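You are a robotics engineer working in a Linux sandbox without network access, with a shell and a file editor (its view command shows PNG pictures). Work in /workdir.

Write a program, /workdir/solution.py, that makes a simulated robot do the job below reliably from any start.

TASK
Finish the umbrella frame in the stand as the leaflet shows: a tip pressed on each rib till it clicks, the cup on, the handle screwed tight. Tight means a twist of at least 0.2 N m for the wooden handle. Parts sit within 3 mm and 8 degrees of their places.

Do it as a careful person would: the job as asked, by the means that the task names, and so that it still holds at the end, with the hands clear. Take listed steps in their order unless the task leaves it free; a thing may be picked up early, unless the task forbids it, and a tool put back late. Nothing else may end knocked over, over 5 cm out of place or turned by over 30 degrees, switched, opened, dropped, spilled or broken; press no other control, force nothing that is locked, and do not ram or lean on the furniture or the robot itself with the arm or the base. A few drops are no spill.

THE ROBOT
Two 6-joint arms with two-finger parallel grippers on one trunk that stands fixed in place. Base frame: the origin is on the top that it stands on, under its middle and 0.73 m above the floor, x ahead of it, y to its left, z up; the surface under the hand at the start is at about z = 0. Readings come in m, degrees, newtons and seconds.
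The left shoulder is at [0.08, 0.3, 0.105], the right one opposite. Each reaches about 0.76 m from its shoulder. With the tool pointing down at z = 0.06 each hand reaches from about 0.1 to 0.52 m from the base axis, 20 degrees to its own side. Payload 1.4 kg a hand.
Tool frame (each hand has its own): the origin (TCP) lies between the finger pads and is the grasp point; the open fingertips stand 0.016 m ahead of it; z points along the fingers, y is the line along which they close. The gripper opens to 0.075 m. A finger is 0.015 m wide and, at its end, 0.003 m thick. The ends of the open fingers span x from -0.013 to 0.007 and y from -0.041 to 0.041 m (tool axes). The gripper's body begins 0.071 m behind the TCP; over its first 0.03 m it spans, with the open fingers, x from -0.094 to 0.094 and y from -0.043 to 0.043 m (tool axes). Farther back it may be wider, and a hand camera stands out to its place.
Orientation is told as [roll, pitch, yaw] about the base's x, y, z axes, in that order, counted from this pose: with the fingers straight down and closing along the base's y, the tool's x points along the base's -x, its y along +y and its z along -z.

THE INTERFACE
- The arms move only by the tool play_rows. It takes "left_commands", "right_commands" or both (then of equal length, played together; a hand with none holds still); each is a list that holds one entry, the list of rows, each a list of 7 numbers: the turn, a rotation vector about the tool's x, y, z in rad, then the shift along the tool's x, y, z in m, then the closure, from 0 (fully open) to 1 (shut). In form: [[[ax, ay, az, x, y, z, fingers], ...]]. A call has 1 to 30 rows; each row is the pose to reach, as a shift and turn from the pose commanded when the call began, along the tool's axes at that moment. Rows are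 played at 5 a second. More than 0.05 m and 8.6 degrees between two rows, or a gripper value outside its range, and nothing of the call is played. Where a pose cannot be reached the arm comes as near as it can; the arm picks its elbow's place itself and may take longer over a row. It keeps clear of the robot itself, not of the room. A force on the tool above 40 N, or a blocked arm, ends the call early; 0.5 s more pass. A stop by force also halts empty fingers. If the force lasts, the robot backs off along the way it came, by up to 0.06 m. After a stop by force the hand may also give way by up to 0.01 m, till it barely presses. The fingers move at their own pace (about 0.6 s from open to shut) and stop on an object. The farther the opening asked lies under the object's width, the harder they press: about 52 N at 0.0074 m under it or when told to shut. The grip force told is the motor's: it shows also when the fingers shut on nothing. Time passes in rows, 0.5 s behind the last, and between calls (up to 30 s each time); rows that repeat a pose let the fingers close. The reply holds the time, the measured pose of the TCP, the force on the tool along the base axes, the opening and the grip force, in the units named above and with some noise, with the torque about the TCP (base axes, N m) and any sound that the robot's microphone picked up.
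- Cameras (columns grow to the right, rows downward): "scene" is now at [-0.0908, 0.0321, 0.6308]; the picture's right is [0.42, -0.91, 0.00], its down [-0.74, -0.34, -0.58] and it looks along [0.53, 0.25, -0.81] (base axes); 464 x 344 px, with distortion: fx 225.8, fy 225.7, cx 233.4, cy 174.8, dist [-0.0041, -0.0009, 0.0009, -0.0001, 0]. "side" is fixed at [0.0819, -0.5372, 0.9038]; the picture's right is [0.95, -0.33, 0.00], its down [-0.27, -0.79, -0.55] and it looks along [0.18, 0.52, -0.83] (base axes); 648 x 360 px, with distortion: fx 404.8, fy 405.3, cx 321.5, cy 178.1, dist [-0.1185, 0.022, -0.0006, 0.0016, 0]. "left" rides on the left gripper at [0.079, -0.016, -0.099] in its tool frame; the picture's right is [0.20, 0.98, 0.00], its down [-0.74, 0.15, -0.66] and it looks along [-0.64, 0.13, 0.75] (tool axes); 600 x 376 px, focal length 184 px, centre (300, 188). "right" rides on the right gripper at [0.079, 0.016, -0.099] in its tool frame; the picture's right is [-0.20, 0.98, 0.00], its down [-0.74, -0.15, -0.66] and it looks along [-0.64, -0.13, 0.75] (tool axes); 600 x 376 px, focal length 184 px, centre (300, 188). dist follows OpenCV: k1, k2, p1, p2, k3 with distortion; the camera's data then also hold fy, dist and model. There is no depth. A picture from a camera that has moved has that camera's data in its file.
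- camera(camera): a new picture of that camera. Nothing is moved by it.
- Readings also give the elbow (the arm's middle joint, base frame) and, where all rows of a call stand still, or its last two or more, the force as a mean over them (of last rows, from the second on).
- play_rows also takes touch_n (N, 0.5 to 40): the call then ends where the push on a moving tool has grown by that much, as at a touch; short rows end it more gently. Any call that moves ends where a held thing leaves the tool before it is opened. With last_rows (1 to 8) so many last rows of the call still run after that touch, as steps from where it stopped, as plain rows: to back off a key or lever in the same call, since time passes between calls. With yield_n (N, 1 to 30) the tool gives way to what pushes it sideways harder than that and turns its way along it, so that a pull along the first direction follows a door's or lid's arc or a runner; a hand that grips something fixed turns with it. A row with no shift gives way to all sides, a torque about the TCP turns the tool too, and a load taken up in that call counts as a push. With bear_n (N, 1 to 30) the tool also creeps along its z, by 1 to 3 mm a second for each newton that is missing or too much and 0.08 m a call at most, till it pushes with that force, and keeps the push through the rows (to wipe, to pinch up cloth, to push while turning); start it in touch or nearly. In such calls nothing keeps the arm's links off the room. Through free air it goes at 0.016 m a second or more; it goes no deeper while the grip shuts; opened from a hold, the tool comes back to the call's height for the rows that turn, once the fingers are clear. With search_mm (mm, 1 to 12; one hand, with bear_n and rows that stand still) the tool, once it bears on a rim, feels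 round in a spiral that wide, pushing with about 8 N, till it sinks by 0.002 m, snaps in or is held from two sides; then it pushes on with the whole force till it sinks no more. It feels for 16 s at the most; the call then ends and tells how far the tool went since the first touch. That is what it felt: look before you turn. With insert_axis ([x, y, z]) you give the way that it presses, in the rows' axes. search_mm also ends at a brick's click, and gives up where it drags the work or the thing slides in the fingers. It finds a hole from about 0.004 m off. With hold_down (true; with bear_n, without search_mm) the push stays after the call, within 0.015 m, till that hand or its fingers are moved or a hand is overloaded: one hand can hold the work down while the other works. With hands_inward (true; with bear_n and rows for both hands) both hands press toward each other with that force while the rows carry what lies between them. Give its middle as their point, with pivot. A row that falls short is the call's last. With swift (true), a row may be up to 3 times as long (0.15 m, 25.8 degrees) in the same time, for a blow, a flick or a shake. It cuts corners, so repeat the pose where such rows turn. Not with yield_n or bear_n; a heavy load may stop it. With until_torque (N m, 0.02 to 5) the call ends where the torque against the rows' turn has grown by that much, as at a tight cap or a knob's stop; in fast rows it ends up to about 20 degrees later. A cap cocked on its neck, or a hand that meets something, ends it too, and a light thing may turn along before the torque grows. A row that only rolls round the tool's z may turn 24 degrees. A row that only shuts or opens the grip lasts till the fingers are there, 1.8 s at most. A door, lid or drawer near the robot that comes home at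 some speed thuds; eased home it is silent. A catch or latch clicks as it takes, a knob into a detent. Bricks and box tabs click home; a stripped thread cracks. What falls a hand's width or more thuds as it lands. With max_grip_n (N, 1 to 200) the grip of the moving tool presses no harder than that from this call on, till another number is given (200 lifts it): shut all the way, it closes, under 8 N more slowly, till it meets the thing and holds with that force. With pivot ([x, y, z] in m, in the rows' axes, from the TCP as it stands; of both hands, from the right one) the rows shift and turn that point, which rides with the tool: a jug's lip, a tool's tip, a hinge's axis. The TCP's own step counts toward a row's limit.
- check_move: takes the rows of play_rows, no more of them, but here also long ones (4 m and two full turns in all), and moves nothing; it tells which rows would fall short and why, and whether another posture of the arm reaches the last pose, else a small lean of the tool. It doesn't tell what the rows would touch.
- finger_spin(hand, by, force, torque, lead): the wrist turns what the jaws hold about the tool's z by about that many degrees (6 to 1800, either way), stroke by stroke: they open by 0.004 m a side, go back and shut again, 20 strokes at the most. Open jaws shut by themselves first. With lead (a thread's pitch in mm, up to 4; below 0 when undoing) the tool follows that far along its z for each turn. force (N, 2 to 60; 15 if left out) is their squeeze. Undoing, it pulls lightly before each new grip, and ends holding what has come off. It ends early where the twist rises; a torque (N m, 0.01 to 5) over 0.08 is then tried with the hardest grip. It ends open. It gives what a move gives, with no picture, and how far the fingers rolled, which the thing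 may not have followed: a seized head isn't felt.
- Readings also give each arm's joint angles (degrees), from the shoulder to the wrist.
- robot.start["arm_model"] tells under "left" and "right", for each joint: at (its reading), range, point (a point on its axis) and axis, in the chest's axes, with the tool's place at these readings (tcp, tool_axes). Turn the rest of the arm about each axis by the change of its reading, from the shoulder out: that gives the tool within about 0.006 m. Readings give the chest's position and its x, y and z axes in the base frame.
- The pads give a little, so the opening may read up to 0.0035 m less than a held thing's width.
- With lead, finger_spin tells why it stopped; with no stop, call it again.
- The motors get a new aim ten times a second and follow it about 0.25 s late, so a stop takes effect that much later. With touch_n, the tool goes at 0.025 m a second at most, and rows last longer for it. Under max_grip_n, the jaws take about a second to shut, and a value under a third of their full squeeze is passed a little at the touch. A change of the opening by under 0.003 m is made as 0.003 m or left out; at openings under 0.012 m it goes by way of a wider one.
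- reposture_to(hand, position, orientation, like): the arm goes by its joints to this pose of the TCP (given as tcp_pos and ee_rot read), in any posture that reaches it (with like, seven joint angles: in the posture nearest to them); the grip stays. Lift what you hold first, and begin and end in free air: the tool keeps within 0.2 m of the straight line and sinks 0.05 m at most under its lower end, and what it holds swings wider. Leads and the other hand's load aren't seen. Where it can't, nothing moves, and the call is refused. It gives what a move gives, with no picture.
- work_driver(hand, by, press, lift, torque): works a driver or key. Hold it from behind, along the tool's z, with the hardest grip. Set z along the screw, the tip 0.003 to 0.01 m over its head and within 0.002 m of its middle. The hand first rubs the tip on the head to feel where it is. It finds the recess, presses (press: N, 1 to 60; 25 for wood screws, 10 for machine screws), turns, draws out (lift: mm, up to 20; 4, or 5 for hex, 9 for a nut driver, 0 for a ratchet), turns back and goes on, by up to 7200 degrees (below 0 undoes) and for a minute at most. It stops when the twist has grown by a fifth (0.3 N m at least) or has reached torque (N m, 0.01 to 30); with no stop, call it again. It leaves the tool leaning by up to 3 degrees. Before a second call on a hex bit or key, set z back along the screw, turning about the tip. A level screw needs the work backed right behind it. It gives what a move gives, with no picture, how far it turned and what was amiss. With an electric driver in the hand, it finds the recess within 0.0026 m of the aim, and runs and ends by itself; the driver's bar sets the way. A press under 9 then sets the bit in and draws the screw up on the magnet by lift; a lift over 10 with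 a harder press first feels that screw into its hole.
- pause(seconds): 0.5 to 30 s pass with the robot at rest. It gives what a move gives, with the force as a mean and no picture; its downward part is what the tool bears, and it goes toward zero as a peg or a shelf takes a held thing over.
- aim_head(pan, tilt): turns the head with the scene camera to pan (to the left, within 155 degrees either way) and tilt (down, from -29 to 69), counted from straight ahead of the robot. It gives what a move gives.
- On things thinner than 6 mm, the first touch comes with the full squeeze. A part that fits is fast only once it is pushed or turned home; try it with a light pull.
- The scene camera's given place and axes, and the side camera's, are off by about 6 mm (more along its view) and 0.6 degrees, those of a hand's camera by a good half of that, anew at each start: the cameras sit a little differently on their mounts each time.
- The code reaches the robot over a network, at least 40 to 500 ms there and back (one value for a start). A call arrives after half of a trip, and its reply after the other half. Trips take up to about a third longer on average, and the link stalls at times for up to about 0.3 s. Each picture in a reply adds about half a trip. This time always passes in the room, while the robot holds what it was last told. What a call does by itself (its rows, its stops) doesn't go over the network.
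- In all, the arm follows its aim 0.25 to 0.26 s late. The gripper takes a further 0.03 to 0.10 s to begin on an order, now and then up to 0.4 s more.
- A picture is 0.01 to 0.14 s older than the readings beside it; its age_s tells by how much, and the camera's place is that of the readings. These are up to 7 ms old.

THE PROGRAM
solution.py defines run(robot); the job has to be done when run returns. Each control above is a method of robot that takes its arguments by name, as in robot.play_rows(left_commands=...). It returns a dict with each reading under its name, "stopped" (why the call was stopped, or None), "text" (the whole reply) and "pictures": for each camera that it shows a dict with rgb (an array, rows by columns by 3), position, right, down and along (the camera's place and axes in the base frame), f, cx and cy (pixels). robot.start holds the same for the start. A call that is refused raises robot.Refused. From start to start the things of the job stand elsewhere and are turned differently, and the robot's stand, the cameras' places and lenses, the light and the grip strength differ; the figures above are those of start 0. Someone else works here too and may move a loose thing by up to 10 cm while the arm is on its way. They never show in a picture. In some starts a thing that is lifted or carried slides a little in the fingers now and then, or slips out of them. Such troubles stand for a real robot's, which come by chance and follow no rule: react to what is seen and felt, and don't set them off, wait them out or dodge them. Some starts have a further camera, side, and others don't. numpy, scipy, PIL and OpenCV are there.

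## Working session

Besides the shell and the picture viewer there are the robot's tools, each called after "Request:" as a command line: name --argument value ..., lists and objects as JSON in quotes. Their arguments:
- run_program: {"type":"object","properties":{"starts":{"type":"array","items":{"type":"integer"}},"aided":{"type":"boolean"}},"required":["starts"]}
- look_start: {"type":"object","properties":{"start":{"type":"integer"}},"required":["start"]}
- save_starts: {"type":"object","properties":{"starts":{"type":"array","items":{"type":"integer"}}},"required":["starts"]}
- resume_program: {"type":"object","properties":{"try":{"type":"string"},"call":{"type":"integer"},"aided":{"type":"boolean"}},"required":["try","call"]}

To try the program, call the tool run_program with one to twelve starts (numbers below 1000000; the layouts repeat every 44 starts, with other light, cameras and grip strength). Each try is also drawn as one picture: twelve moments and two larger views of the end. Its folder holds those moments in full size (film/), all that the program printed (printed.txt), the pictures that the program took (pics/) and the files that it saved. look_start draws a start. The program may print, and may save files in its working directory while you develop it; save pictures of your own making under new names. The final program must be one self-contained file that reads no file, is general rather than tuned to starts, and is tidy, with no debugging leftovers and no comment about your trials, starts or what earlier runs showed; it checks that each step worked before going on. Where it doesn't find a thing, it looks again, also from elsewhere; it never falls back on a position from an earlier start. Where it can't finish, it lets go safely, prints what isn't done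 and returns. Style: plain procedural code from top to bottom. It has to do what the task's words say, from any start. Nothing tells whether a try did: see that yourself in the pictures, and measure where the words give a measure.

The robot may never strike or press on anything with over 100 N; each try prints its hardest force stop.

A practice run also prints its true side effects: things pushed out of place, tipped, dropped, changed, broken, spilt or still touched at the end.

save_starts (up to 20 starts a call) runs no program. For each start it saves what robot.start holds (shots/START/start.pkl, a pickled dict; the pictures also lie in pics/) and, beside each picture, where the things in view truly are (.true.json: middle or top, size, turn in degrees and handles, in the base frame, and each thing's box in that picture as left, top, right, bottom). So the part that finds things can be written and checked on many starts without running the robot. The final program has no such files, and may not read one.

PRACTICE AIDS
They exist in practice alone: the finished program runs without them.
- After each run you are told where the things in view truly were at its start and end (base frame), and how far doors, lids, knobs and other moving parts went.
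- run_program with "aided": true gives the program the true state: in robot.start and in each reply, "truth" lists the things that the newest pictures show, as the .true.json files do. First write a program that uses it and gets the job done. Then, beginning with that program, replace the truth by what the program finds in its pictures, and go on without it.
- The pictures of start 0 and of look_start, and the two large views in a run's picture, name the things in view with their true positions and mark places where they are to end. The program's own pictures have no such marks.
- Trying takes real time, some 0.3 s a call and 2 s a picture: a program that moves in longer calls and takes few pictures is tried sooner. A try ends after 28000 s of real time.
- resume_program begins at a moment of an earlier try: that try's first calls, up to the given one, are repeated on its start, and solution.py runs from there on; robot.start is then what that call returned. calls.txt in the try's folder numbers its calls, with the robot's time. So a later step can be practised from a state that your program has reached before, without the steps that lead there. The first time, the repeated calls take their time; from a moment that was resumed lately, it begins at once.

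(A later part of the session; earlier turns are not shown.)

View /workdir/dev/a.png

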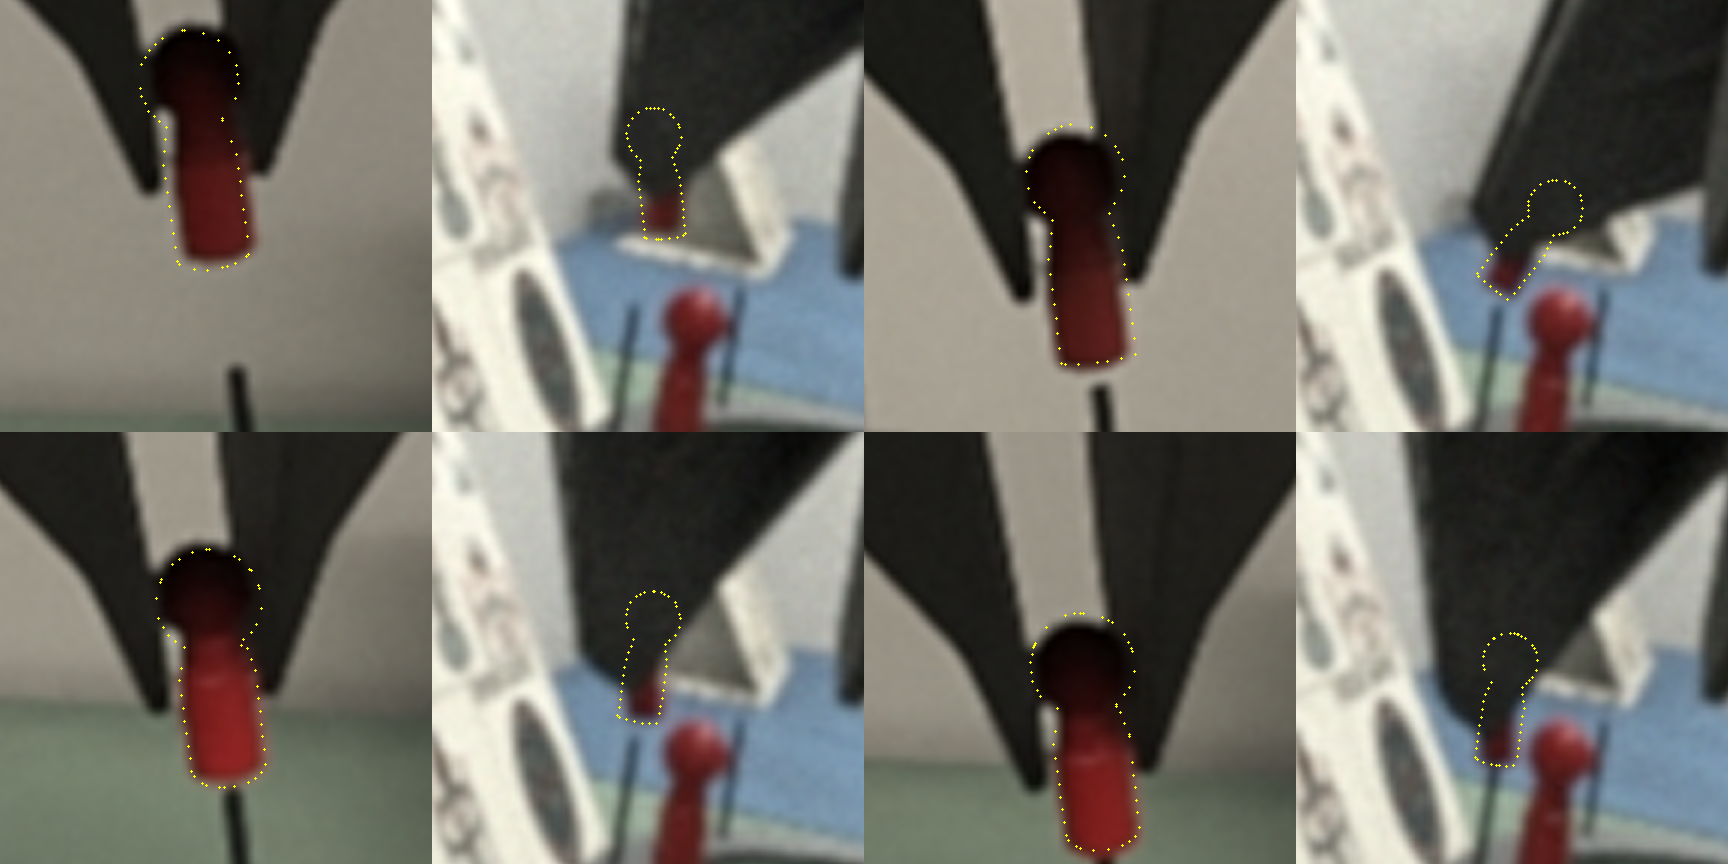

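```bash
cd /workdir && wc -l src/* && cat src/00_head* src/10_kin* src/20_shapes* src/30_move*
```

```text
    61 src/00_head.py
   171 src/10_kin.py
   190 src/20_shapes.py
   218 src/30_move.py
   266 src/40_see.py
    56 src/45_look.py
    69 src/50_begin.py
   230 src/55_find.py
   129 src/58_survey.py
   214 src/60_plan.py
   111 src/65_pick.py
   183 src/70_fit.py
    79 src/80_screw.py
    78 src/90_run.py
  2055 total
"""Finishes the umbrella frame: eight tips pressed on the ribs, the cup on the stud, the handle screwed tight.

The stand serves as the measuring frame: each arm is calibrated on pictures of it, and while one hand
brings a part the other hand's camera watches from the side. Lengths are in metres, angles in radians.
"""
import functools
import itertools
import math
import pickle, builtins, time  #dbg

import cv2
import numpy as np
from scipy.optimize import least_squares
from scipy.sparse.csgraph import dijkstra
from scipy.spatial.distance import cdist
from scipy.spatial.transform import Rotation

LINK = {}   # the robot and its last readings
ARM = {}    # for each side: commanded pose, opening, calibration, camera mount, what it holds
WORLD = {}  # the stand, wall, leaflet, boards and loose parts, as last seen

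UP = np.array([0.0, 0.0, 1.0])
SIGN = {"left": 1.0, "right": -1.0}
OTHER = {"left": "right", "right": "left"}
DEG = math.pi / 180
RANDOM = np.random.default_rng(0)
np.set_printoptions(precision=4, suppress=True, linewidth=200)  #dbg
DBG = {"log": [], "file": None, "t0": time.time()}  #dbg
def log(*a):  #dbg
    if DBG["file"] is None: DBG["file"] = open("log.txt", "w")  #dbg
    builtins.print("[%d %.0fs]" % (len(DBG["log"]) - 1, LINK.get("reply", {}).get("t", 0)), *a, file=DBG["file"], flush=True)  #dbg
def mm(v):  #dbg
    return np.round(np.array(v) * 1000, 1)  #dbg
def note(tag, r):  #dbg
    import copy  #dbg
    d = {k: v for k, v in r.items() if k != "pictures"}  #dbg
    d["tag"] = tag  #dbg
    d["state"] = pickle.dumps((ARM, {k: v for k, v in WORLD.items() if k != "views"}))  #dbg
    d["pictures"] = {c: dict(p) for c, p in r.get("pictures", {}).items()}  #dbg
    if "truth" in r: DBG["truth"] = r["truth"]  #dbg
    for t in r.get("truth", []):  #dbg
        if t["name"] == "frame stand": DBG["stand0"] = np.array(t["centre"]) * [1, 1, 0]  #dbg
    DBG["log"].append(d)  #dbg
def dump():  #dbg
    log("real time", round(time.time() - DBG["t0"]), "cpu", round(time.process_time()))  #dbg
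    pickle.dump(DBG["log"], open("log.pkl", "wb"))  #dbg
    pickle.dump((ARM, {k: v for k, v in WORLD.items() if k != "views"}), open("state.pkl", "wb"))  #dbg
def resume(robot, run, i):  #dbg
    e = pickle.load(open(f"/workdir/runs/{run}/log.pkl", "rb"))[i]  #dbg
    a, w = pickle.loads(e["state"]); ARM.update(a); WORLD.update(w)  #dbg
    LINK.update(robot=robot, reply=robot.start, heard=""); note("start", robot.start)  #dbg
def truth(name, near):  #dbg
    ts = [t for t in DBG.get("truth", []) if name in t["name"] and "board" not in t["name"] and "leaflet" not in t["name"] and (name == "cup" or "cup" not in t["name"])]  #dbg
    if not ts: return None  #dbg
    t = min(ts, key=lambda t: np.linalg.norm(np.array(t["centre"]) - near))  #dbg
    return t["centre"], t["yaw"], t["tilt"]  #dbg
def truth_error(part):  #dbg
    t = truth(part["kind"], middle_of(part))  #dbg
    return "%s %s" % (mm(middle_of(part) - WORLD["stand"] - (t[0] - DBG["stand0"])), t[2]) if t and "stand0" in DBG else None  #dbg
def show(p):  #dbg
    return "%s %s yaw %d tilt %d score %.2f fit %.2f err %s" % (p["kind"], mm(middle_of(p)).round(), yaw_of(p["axis"]) / DEG, angle_between(p["axis"], UP) / DEG, p.get("score", 0), p.get("fit", 0), truth_error(p))  #dbg


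# ---------------------------------------------------------------- rotations and kinematics

DOWN_POSE = np.diag([-1.0, 1.0, -1.0])
BASE_X, BASE_Y, SHOULDER_OUT, SHOULDER_Z = 0.06, 0.3, 0.02, 0.105
UPPER, FORE, FORE_BEND, WRIST = 0.264, 0.2522, 13.76 * DEG, 0.0739
TCP_FROM_WRIST = np.array([0.044, 0.0, 0.1663])
LIMITS = np.radians([[-148, 173], [-88, 118], [2, 175], [-88, 88], [2, 178], [-118, 118]])
STIFFNESS = np.array([80.0, 80, 80, 10, 10, 10])
BACKLASH = np.radians([0.2, 0.06, 0.06, 0.06, 0.05, 0.05])
CAL_SIGMA = np.r_[np.radians([1, 1, 1.5, 2.5, 2.5, 3]), 0.02, 0.02, 0.005, [0.001] * 3]


def rot(v):
    return cv2.Rodrigues(np.asarray(v, float))[0]


def rotvec(R):
    return Rotation.from_matrix(R).as_rotvec()


def rx(a):
    c, s = math.cos(a), math.sin(a)
    return np.array([[1, 0, 0], [0, c, -s], [0, s, c]])


def ry(a):
    c, s = math.cos(a), math.sin(a)
    return np.array([[c, 0, s], [0, 1, 0], [-s, 0, c]])


def rz(a):
    c, s = math.cos(a), math.sin(a)
    return np.array([[c, -s, 0], [s, c, 0], [0, 0, 1]])


def norm(v):
    return float(np.linalg.norm(v))


def unit(v):
    return np.asarray(v, float) / (norm(v) + 1e-12)


def heading(yaw):
    return np.array([math.cos(yaw), math.sin(yaw), 0.0])


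def yaw_of(v):
    return math.atan2(v[1], v[0])


def angle_between(a, b):
    return math.atan2(norm(np.cross(a, b)), float(a @ b))


def turn_onto(a, b):
    """The least rotation that takes direction a to direction b."""
    return rot(unit(np.cross(a, b)) * angle_between(a, b))


def tool_axes(yaw, lean):
    """Tool axes with level jaws and the fingers leaning from straight down toward the heading yaw."""
    return rz(yaw) @ ry(-lean) @ DOWN_POSE


def arm_base(side):
    return np.array([BASE_X, SIGN[side] * BASE_Y, 0.0])


def chain(side, q):
    """Shoulder, elbow, wrist, the crossing of the last two axes, the fifth axis, the TCP and the tool's axes."""
    s = SIGN[side]
    R = rz(-s * q[0])
    shoulder = arm_base(side) + UP * SHOULDER_Z + R[:, 0] * SHOULDER_OUT
    elbow = shoulder + (R @ ry(q[1]))[:, 2] * UPPER
    wrist = elbow + (R @ ry(q[1] + q[2] - FORE_BEND))[:, 2] * FORE
    R = R @ ry(q[1] + q[2] + q[3])
    cross = wrist + R[:, 2] * WRIST
    axes = R @ rx(-s * (q[4] - math.pi / 2)) @ rz(-s * q[5])
    return shoulder, elbow, wrist, cross, R[:, 0], cross + axes @ TCP_FROM_WRIST, axes


def fk(side, q):
    return chain(side, q)[5:]


def ik(side, p, R):
    s = SIGN[side]
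    w = p - R @ TCP_FROM_WRIST - arm_base(side) - UP * SHOULDER_Z
    M = rz(-yaw_of(w)) @ R
    pitch = math.atan2(M[0, 2], M[2, 2]) % (2 * math.pi)
    u = math.hypot(w[0], w[1]) - SHOULDER_OUT - WRIST * math.sin(pitch)
    v = w[2] - WRIST * math.cos(pitch)
    c = (u * u + v * v - UPPER ** 2 - FORE ** 2) / (2 * UPPER * FORE)
    if abs(c) > 1:
        return None
    bend = math.acos(c)
    q2 = math.atan2(u, v) - math.atan2(FORE * math.sin(bend), UPPER + FORE * c)
    q3 = bend + FORE_BEND
    q5 = math.pi / 2 + s * math.asin(max(-1.0, min(1.0, M[1, 2])))
    return np.array([-s * yaw_of(w), q2, q3, pitch - q2 - q3, q5, -s * math.atan2(M[1, 0], M[1, 1])])


def slack(q):
    """How far the joints are from their ends, from a stretched elbow and from the wrist's dead point."""
    if q is None:
        return -1.0
    return float(min((q - LIMITS[:, 0]).min(), (LIMITS[:, 1] - q).min(), q[2] - 30 * DEG, 72 * DEG - abs(q[4] - math.pi / 2)))


def bearing(side, q, point, force):
    """The command under which the soft joints, standing at q, push with this force at a point of the tool."""
    places = [p + R @ point for p, R in (true_pose(side, q + d) for d in np.eye(7, 6, -1) * 1e-6)]
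    return q + (places[1:] - places[0]) @ force / 1e-6 / STIFFNESS


def friction_lag(side, q, ways):
    """How far the command has to lead joints that turn these ways; that grows with the weight that they bear."""
    shoulder, _, wrist, cross, _, tcp, _ = chain(side, q)
    arm_out, hand_out = norm((wrist - shoulder)[:2]), norm(((cross + tcp) / 2 - wrist)[:2])
    lag = np.radians([0.65, 0.25 + (4.1 - 1.1 * ways[1]) * arm_out, 1.05, 0.85 + 3.5 * hand_out, 0.88, 0.9])
    return ways * (lag + np.where(ways > 0, *ARM[side]["drag"]))


def true_pose(side, q, cal=None):
    """Where the tool truly is at these joint readings: with joint, base and tool offsets."""
    cal = ARM[side]["cal"] if cal is None else cal
    p, R = fk(side, q + cal[:6])
    return p + cal[6:9] + R @ cal[9:], R


def joints_for(side, p, R):
    cal = ARM[side]["cal"]
    q = ik(side, p - cal[6:9] - R @ cal[9:], R)
    return None if q is None else q - cal[:6]


def read_pose(side):
    reply = LINK["reply"]
    turn = Rotation.from_euler("xyz", reply[side + "_ee_rot"], degrees=True).as_matrix()
    return np.array(reply[side + "_tcp_pos"], float), turn @ DOWN_POSE


def commanded(side):
    return ik(side, *ARM[side]["command"])


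def joints_now(side):
    q = ik(side, *read_pose(side))
    return q - BACKLASH * np.tanh((commanded(side) - q) / 0.004)


def tool(side):
    return true_pose(side, joints_now(side))


def start_error(side, cal):
    return true_pose(side, ARM[side]["first"], cal)[0] - fk(side, ARM[side]["first"])[0]


def calibrate(side):
    """Fits the arm's offsets to the tool poses that its camera has measured; the readings are right at the start pose."""
    def misfit(cal):
        rows = []
        for q, p, R in ARM[side]["seen"][-14:]:
            pm, Rm = true_pose(side, q, cal)
            rows.append(np.r_[(pm - p) / 0.001, rotvec(Rm @ R.T) / 0.006])
        return np.r_[np.ravel(rows), cal / CAL_SIGMA, start_error(side, cal) / WORLD["doubt"]]
    ARM[side]["cal"] = least_squares(misfit, ARM[side]["cal"], loss="soft_l1", f_scale=1.5, x_scale=CAL_SIGMA, max_nfev=15).x


# ---------------------------------------------------------------- the things' shapes

# The stand, about the middle of its foot.
FOOT_R, FOOT_H = 0.072, 0.014
RING_OUT, RING_IN, RING_TOP, RING_BOTTOM = 0.0667, 0.0528, 0.1567, 0.1512
RIB_CIRCLE, RIB_R, RIB_TOP = 0.06, 0.0013, 0.185
POST_CIRCLE, POST_R = 0.063, 0.0028
SHAFT_R, STUD_TOP = 0.0037, 0.21

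# The parts are turned bodies. Heights count along the axis from the end that goes onto the frame.
# profile: (height, radius) in mm; rims: height, radius and the way the end faces; fill: balls (height, radius) that fill it;
# grip: height and width where the fingers take it; mouth: where its hole begins.
# On the frame, a part that is lower than caught has its rib or the stud in the hole, and at seat it is home.
SHAPES = {
    "tip": dict(profile=[(0, 4.3), (11.8, 4.3), (16.2, 3.3), (17.2, 4.06), (18.6, 5.07), (20.2, 5.61), (22.2, 5.61), (23.8, 5.07),
                         (25.2, 4.06), (26.3, 2.55), (26.9, 0.9)],
                rims=[], fill=[(0.003, 0.0046), (0.008, 0.0046), (0.013, 0.0046), (0.0212, 0.0058)],
                height=0.027, grip=(0.0212, 0.0114), mouth=0.0, caught=0.1838, seat=0.173),
    "cup": dict(profile=[(0, 19), (15, 19), (16, 18.5)],
                rims=[(0.016, 0.0187, 1), (0.016, 0.0039, 1)], fill=[(0.008, 0.02)],
                height=0.016, grip=(0.009, 0.038), mouth=0.015, caught=0.182, seat=0.1785),
    "handle": dict(profile=[(0, 13.2), (20, 13.2), (28, 13.7), (36, 14.8), (44, 15.7), (50, 15.9), (55.5, 15.3), (62, 10.9)],
                   rims=[(0.0, 0.0132, -1), (0.0, 0.0044, -1), (0.062, 0.0109, 1)],
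                   fill=[(0.01, 0.0138), (0.018, 0.0138), (0.027, 0.014), (0.037, 0.0152), (0.047, 0.016)],
                   height=0.062, grip=(0.046, 0.0315), mouth=0.0, caught=0.203, seat=0.1945),
}
BOARD_SIZES, BOARD_TOP = ((0.2, 0.12), (0.15, 0.08)), 0.012
LEAFLET_WIDTH, LEAFLET_DEPTH, LEAFLET_HEIGHT, LEAFLET_LEAN = 0.42, 0.2, 0.268, 26 * DEG


def finger_balls():
    """Balls (x, y beyond the pad, z, radius) that fill a finger, in tool axes."""
    balls = []
    for z, thick in ((0.0145, 0.003), (0.009, 0.0036), (0.002, 0.0046), (-0.006, 0.006), (-0.015, 0.008),
                     (-0.026, 0.013), (-0.04, 0.02), (-0.055, 0.024)):
        front, back = 0.0065 - thick / 2, -0.002 - (0.0145 - z) * 1.02 + 0.6 * (thick - 0.003) * (z > -0.05)
        balls += [(x, thick / 2, z, thick / 2) for x in np.linspace(front, back, 2 + int((front - back) / 0.013))]
    return np.array(balls)


FINGER = finger_balls()
PALM = np.array([(x, y, -0.074, 0.017) for x in (-0.081, -0.044, -0.007) for y in (-0.035, 0, 0.035)]
                + [(-0.044, 0, z, 0.036) for z in (-0.105, -0.135, -0.17)]
                + [(x, 0.016 * x / 0.08, -0.113 + 0.07 * x, 0.009) for x in (0.0, 0.016, 0.032, 0.048, 0.064)]
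                + [(0.087, y, -0.106, 0.018) for y in (0.008, 0.024)])
FINGER_BALLS, HAND_BALLS = 2 * len(FINGER), 2 * len(FINGER) + len(PALM)
BODY = np.array([(-0.005 - 0.2 * z, 0, z, 0.05) for z in np.arange(0.08, 0.66, 0.035)] + [(0, 0, 0.0, 0.056)]
                + [(BASE_X, s * BASE_Y, z, 0.04) for s in (-1, 1) for z in (0.01, 0.035, 0.06)])
PLATES = [dict(centre=arm_base(side), yaw=0.0, size=(0.072, 0.2)) for side in SIGN]
CAGE = np.array([(*(RIB_CIRCLE * heading(a) + UP * 0.154), 0.008) for a in np.arange(40) * math.pi / 20]
                + [(*(POST_CIRCLE * heading((k + 0.25) * math.pi / 2) + UP * z), 0.004) for k in range(4) for z in np.arange(0.02, 0.15, 0.011)])


def top_of(target):
    """The upper end of the stud, or of the rib with this number."""
    return WORLD["stand"] + (UP * STUD_TOP if target == "stud" else RIB_CIRCLE * heading(target * math.pi / 4) + UP * RIB_TOP)


def seated(kind, target):
    return dict(kind=kind, base=top_of(target) * [1, 1, 0] + UP * SHAPES[kind]["seat"], axis=UP)


def in_tool(part, p, R):
    return dict(kind=part["kind"], base=(part["base"] - p) @ R, axis=part["axis"] @ R)


def in_world(held, p, R):
    return dict(kind=held["kind"], base=p + R @ held["base"], axis=R @ held["axis"])


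def part_balls(part):
    fill = np.array(SHAPES[part["kind"]]["fill"])
    return np.c_[part["base"] + fill[:, :1] * part["axis"], fill[:, 1]]


def point_of(part, height):
    return part["base"] + height * part["axis"]


def middle_of(part):
    return point_of(part, SHAPES[part["kind"]]["height"] / 2)


def grip_point(part):
    return point_of(part, SHAPES[part["kind"]]["grip"][0])


def fingers_at(p, R, opening):
    finger = FINGER + [0, opening / 2, 0, 0]
    both = np.vstack([finger, finger * [1, -1, 1, 1]])
    return np.c_[p + both[:, :3] @ R.T, both[:, 3]]


def arm_balls(side, q, opening, held=None):
    """Balls (x, y, z, radius) that fill an arm: the fingers, the hand, the links, and last what it holds."""
    cal = ARM[side]["cal"]
    shoulder, elbow, wrist, cross, fifth, tcp, R = chain(side, q + cal[:6])
    tcp = tcp + cal[6:9] + R @ cal[9:]
    knuckle = elbow - 0.06 * (rz(-SIGN[side] * q[0]) @ ry(q[1] + q[2]))[:, 0]
    t = np.linspace(0, 1, 6)[:, None]
    links = np.vstack([cross - 0.062 * fifth, (wrist + cross) / 2, wrist + t * (knuckle - wrist), elbow + t * (shoulder - elbow)])
    balls = [fingers_at(tcp, R, opening), np.c_[tcp + PALM[:, :3] * [1, -SIGN[side], 1] @ R.T, PALM[:, 3]],
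             np.c_[links + cal[6:9], np.full(len(links), 0.048)]]
    return np.vstack(balls + ([part_balls(in_world(held, tcp, R))] if held else []))


def solid(normals, points):
    """A convex solid as 14 planes (outward normal, offset)."""
    planes = [np.r_[n, n @ p] for n, p in zip(normals, points)]
    return np.array(planes + planes[:1] * (14 - len(planes)))


def block(centre, yaw, length, width, top):
    a, b = heading(yaw), heading(yaw + math.pi / 2)
    return solid([a, -a, b, -b, UP], [centre + a * length / 2, centre - a * length / 2, centre + b * width / 2, centre - b * width / 2, UP * top])


def cone(centre, radius, flare, top):
    sides = [heading(k * 2 * math.pi / 13) for k in range(13)]
    return solid([unit(n - flare * UP) for n in sides] + [UP], [centre + radius * n for n in sides] + [UP * top])


def leaflet_solid():
    corner, yaw = WORLD["leaflet"]
    back, along = heading(yaw), heading(yaw - math.pi / 2)
    face = -back * math.cos(LEAFLET_LEAN) + UP * math.sin(LEAFLET_LEAN)
    return solid([face, back, -along, along, UP],
                 [corner, corner + back * LEAFLET_DEPTH, corner, corner + along * LEAFLET_WIDTH, UP * LEAFLET_HEIGHT])


def support_under(points, margin=0.0):
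    """The height of the table, a board, an arm's plate or the stand's foot under points or within a margin of them."""
    height = FOOT_H * (np.linalg.norm((points - WORLD["stand"])[..., :2], axis=-1) < FOOT_R + margin)
    for board in WORLD["boards"] + PLATES:
        local = (points - board["centre"]) @ rz(board["yaw"])
        height = np.maximum(height, BOARD_TOP * ((np.abs(local[..., :2]) - np.array(board["size"]) / 2).max(-1) < margin))
    return height


def frame_balls(skip=None):
    """The ribs, the stud and what is already on them; skip names a rib's number or "stud"."""
    balls = [np.array([(*(top_of(k) - UP * d), 0.002) for d in (0.002, 0.008, 0.014, 0.02)]) for k in range(8) if k != skip]
    balls += [part_balls(seated("tip", k)) for k in WORLD["tipped"]]
    if skip != "stud":
        balls.append([(*(WORLD["stand"] + UP * z), r) for z, r in ((0.166, 0.008), (0.183, 0.009), (0.196, 0.005), (0.206, 0.005))])
        balls += [part_balls(seated(kind, "stud")) for kind in WORLD["on stud"]]
    return np.vstack(balls)


def board_pegs(board):
    if board["size"] == BOARD_SIZES[0]:
        spots = [(x, y, 0.018, 0.002) for x in (-0.075, -0.025, 0.025, 0.075) for y in (-0.03, 0.03)]
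    else:
        spots = [(0.04, 0.0, 0.019, 0.006)]
    return np.array([(*(board["centre"] + rz(board["yaw"]) @ s[:3]), s[3]) for s in spots])


def obstacles(skip=None, floor=True, arm=None):
    """What there is to keep clear of, as solids and balls: all but skip, with or without the floor, and an arm."""
    stand = WORLD["stand"]
    solids = [cone(stand, 0.014, 0.35, RING_TOP), leaflet_solid(), solid([heading(math.pi)], [heading(0) * WORLD["wall"]])]
    balls = [CAGE + np.r_[stand, 0], frame_balls(skip), *map(board_pegs, WORLD["boards"])]
    balls += [part_balls(part) for part in WORLD["parts"] if part is not skip]
    if floor:
        solids += [solid([UP], [0 * UP]), cone(stand, FOOT_R, 0.0, FOOT_H)]
        solids += [block(b["centre"], b["yaw"], *b["size"], BOARD_TOP) for b in WORLD["boards"] + PLATES]
    if arm:
        whole = arm_balls(arm, joints_now(arm), ARM[arm]["opening"], ARM[arm]["held"])
        balls.append(np.vstack([whole[:FINGER_BALLS:4], whole[FINGER_BALLS:]]) + [0, 0, 0, 0.012])
    return np.array(solids), np.vstack(balls)


def apart(balls, others):
    return float((cdist(balls[:, :3], others[:, :3]) - others[:, 3] - balls[:, 3:]).min())


def gap(balls, room):
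    """How far these balls are from the nearest obstacle."""
    solids, others = room
    to_planes = (balls[:, :3] @ solids[..., :3].reshape(-1, 3).T - solids[..., 3].ravel()).reshape(len(balls), len(solids), -1)
    return min(float((to_planes.max(2) - balls[:, 3:]).min()), apart(balls, others))


def clearance(side, q, opening, room, held=None, fingers=True):
    """How far an arm is from the room; the distance from the robot's own body counts for less."""
    balls = arm_balls(side, q, opening, held)
    own = min(apart(balls[:HAND_BALLS + 8], BODY), apart(balls[:HAND_BALLS], balls[HAND_BALLS + 8:HAND_BALLS + 14]) + 0.013)
    return min(gap(np.delete(balls, [HAND_BALLS + 12, HAND_BALLS + 13], 0)[0 if fingers else FINGER_BALLS:], room), own / 2.5)


# ---------------------------------------------------------------- moving

WIDEST = 0.075
PARKED = np.radians([-55, -38, 85, 60, 90, 0])


def rows_to(side, poses):
    """The rows for these poses; their turns go on smoothly past half a turn."""
    (p0, R0), rows, last = ARM[side]["command"], [], np.zeros(3)
    closure = min(1.0, max(0.0, 1 - ARM[side]["opening"] / WIDEST))
    for p, R in poses:
        turn = rotvec(R0.T @ R)
        last = min(turn, turn - 2 * math.pi * unit(turn), key=lambda v: norm(v - last))
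        rows.append([*map(float, last), *map(float, R0.T @ (p - p0)), closure])
    return {side + "_commands": [rows]}


def take(reply):
    LINK["reply"] = reply
    LINK["heard"] += str(reply.get("heard", "")) + " "
    note("move", reply)  #dbg
    if reply.get("heard"): log("   HEARD", reply["heard"])  #dbg


def anchor(side):
    """After a stop the commanded pose is known only roughly; this commands it anew in absolute terms."""
    if not ARM[side]["adrift"]:
        return
    p, R = ARM[side]["command"]
    turn = Rotation.from_matrix(R @ DOWN_POSE.T).as_euler("xyz", degrees=True)
    like = np.insert(np.degrees(ik(side, p, R)), 2, 0.0)
    try:
        reply = LINK["robot"].reposture_to(hand=side, position=[*map(float, p)], orientation=[*map(float, turn)], like=[*map(float, like)])
    except LINK["robot"].Refused:
        log("   REFUSED anchor")  #dbg
        return
    ARM[side]["adrift"] = False
    take(reply)


def play(side, poses, **options):
    """Plays the poses as rows; tells whether they all were played."""
    for i in range(0, len(poses), 30):
        batch = poses[i:i + 30]
        reply = LINK["robot"].play_rows(**rows_to(side, batch), **options)
        ARM[side]["command"] = batch[-1]
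        take(reply)
        if reply["stopped"] or "out of reach" in reply["text"]:
            log("   STOP", reply["stopped"], [l for l in reply["text"].split("\n") if "reach" in l])  #dbg
            for each in SIGN if reply["stopped"] else [side]:
                ARM[each].update(command=read_pose(each), adrift=True)
            return False
    return True


def reachable(side, poses, ahead=()):
    """Asks the robot whether it would play these poses and those ahead of them; None if the last is out of reach by any way."""
    poses = [*poses[::-math.ceil(len(poses) / (30 - len(ahead)))][::-1], *ahead]
    try:
        reply = LINK["robot"].check_move(**rows_to(side, poses))
    except LINK["robot"].Refused:
        log("   REFUSED check")  #dbg
        return False
    note("check", reply)  #dbg
    if "fall short" in reply["text"]: log("   CHECK", len(poses), reply["text"][:250])  #dbg
    return None if "no clear posture" in reply["text"] else "fall short" not in reply["text"]


def joint_line(side, qa, qb, step=0.04, turn=8 * DEG):
    """Poses along a straight line in the joints, no farther apart than step and turn."""
    n = 1
    while True:
        poses = [fk(side, qa + (qb - qa) * k / n) for k in range(n + 1)]
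        worst = max(max(norm(b[0] - a[0]) / step, norm(rotvec(a[1].T @ b[1])) / turn) for a, b in zip(poses, poses[1:]))
        if worst < 1:
            return poses[1:]
        n = max(n + 1, math.ceil(n * worst))


def through(side, points, **pace):
    """Poses from the present command through these joint values."""
    points = [commanded(side), *points]
    return [pose for qa, qb in zip(points, points[1:]) for pose in joint_line(side, qa, qb, **pace)]


def led(side, points):
    """The commands that take joints with friction through these values, which begin where they are."""
    return [q + friction_lag(side, q, np.tanh((qb - qa) / 0.002)) for qa, qb in zip(points, points[1:]) for q in (qa, qb)]


def find_way(side, start, goal, room, refused):
    """Joint values to pass through on a short way that keeps clear of the room, or None."""
    arm = ARM[side]
    opening = max(arm["opening"], LINK["reply"][side + "_grip_width"])
    ends = [(fk(side, q)[0], clearance(side, q, opening, room, arm["held"])) for q in (start, goal)]

    def free(q):
        p = fk(side, q)[0]
        need = min(0.022, *(0.8 * gap - 0.002 + 0.15 * norm(p - end) for end, gap in ends))
        return clearance(side, q, opening, room, arm["held"]) >= need

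    def open_between(qa, qb):
        n = 2 + int(norm((qb - qa) * weights) / 0.012)
        return all(free(qa + (qb - qa) * t) for t in RANDOM.permutation(np.arange(1, n) / n))

    weights = np.array([0.45, 0.4, 0.35, 0.25, 0.18, 0.13])
    nodes, verdicts = [start, goal], {(0, 1): False} if refused else {}
    for spread in (0, 0.15, 0.3, 0.5, 0.7):
        if spread:
            for _ in range(40):
                q = start + (goal - start) * RANDOM.choice([0, 1, RANDOM.random()], p=[0.3, 0.3, 0.4])
                q = q + spread * (RANDOM.normal(size=6) * [0.8, 0.7, 0.7, 0.7, 0.7, 0.7] + [0, -0.7, -0.3, 0, 0, 0])
                if slack(q) > min(2 * DEG, slack(start), slack(goal)) and free(q):
                    nodes.append(q)
        cost = cdist(nodes * weights, nodes * weights) + 0.02
        for _ in range(60):
            for edge, is_open in verdicts.items():
                if not is_open:
                    cost[edge] = cost[edge[::-1]] = 0
            length, before = dijkstra(cost, indices=0, return_predecessors=True)
            if not np.isfinite(length[1]):
                break
            way = [1]
            while way[0]:
                way.insert(0, before[way[0]])
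            for edge in map(tuple, map(sorted, zip(way, way[1:]))):
                if edge not in verdicts:
                    verdicts[edge] = open_between(nodes[edge[0]], nodes[edge[1]])
                if not verdicts[edge]:
                    break
            else:
                return [nodes[i] for i in way[1:]]
    return None


def travel(side, goal, opening=None, then=(), make_room=True):
    """Takes the arm to these joint values, clear of everything, if it can go on from there; tells whether it arrived."""
    arm, other = ARM[side], OTHER[side]
    opening = arm["opening"] if opening is None else opening
    blocked = min(apart(arm_balls(side, q, opening), arm_balls(other, joints_now(other), ARM[other]["opening"])) for q in (goal, *then)) < 0.03
    anchor(side)
    for attempt in range(4):
        if (blocked or attempt == 1) and make_room:
            park(other)
        start, before, verdict = joints_now(side), arm["opening"], False
        arm["opening"] = opening
        way = find_way(side, start, goal, obstacles(arm=other), attempt > 1)
        if way:
            poses = through(side, led(side, [start] + way))
            verdict = reachable(side, poses, [fk(side, q) for q in (goal, *then)])
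            if verdict:
                return play(side, poses + poses[-1:])
        else: log("   NO WAY", side, np.degrees(goal))  #dbg
        arm["opening"] = before
        if verdict is None and (attempt or not make_room or is_parked(other)):
            break
    return False


def slide(side, p, R, step=0.012):
    """Takes the tool along a straight line."""
    p0, R0 = tool(side)
    turn = rotvec(R @ R0.T)
    n = math.ceil(max(norm(p - p0) / step, norm(turn) / (5 * DEG), 1))
    line = [joints_for(side, p0 + (p - p0) * k / n, rot(turn * k / n) @ R0) for k in range(n + 1)]
    if any(q is None for q in line):
        return False
    points = led(side, line)[1::2]
    return play(side, through(side, points + points[-1:]))


def settle(side, p, R, tolerance, tries=5, above=UP):
    """Comes down on a pose again and again, as the joints stick, and learns from each miss how far they trail."""
    goal, higher = joints_for(side, p, R), joints_for(side, p + above * 0.007, R)
    if goal is None or higher is None:
        return False
    ways = np.where(goal - higher < -1e-4, -1.0, 1.0)
    run_up = goal - higher + ways * 0.6 * DEG
    anchor(side)
    for _ in range(tries):
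        back, aim = led(side, [joints_now(side), goal - run_up])[1], goal + friction_lag(side, goal, ways)
        if not play(side, through(side, [back, back] + [aim - share * run_up for share in (1, 0.6, 0.35, 0.2, 0.1, 0.04, 0.01, 0)], step=0.03)):
            return False
        short, miss = ways * (goal - joints_now(side)), tool(side)[0] - p
        ARM[side]["drag"] = np.clip(ARM[side]["drag"] + 0.45 * short * [ways > 0, ways < 0], -0.8 * DEG, 0.8 * DEG)
        log("      settle", mm(miss), np.degrees(commanded(side) - joints_now(side)).round(1))  #dbg
        if norm(miss[:2]) < tolerance and abs(miss[2]) < 0.002:
            break
    return True


def creep(side, shift, step=0.003):
    """Goes on by a small shift, keeping the lead that the command has over the joints."""
    p, R = tool(side)
    n = math.ceil(norm(shift) / step)
    line = [joints_for(side, p + shift * k / n, R) for k in range(n + 1)]
    if any(q is None for q in line):
        return False
    points = [commanded(side) + q - line[0] for q in line[1:]]
    return play(side, through(side, points + points[-1:]))


def grip(side, opening, **options):
    """Opens or shuts the fingers where they are; tells how wide they end."""
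    ARM[side]["opening"] = opening
    play(side, [ARM[side]["command"]] * 3, **options)
    return LINK["reply"][side + "_grip_width"]


def is_parked(side):
    return norm(PARKED - joints_now(side)) < 0.1


def park(side):
    """Takes an arm out to its own side, high above the table."""
    return is_parked(side) or travel(side, PARKED, make_room=False)
```

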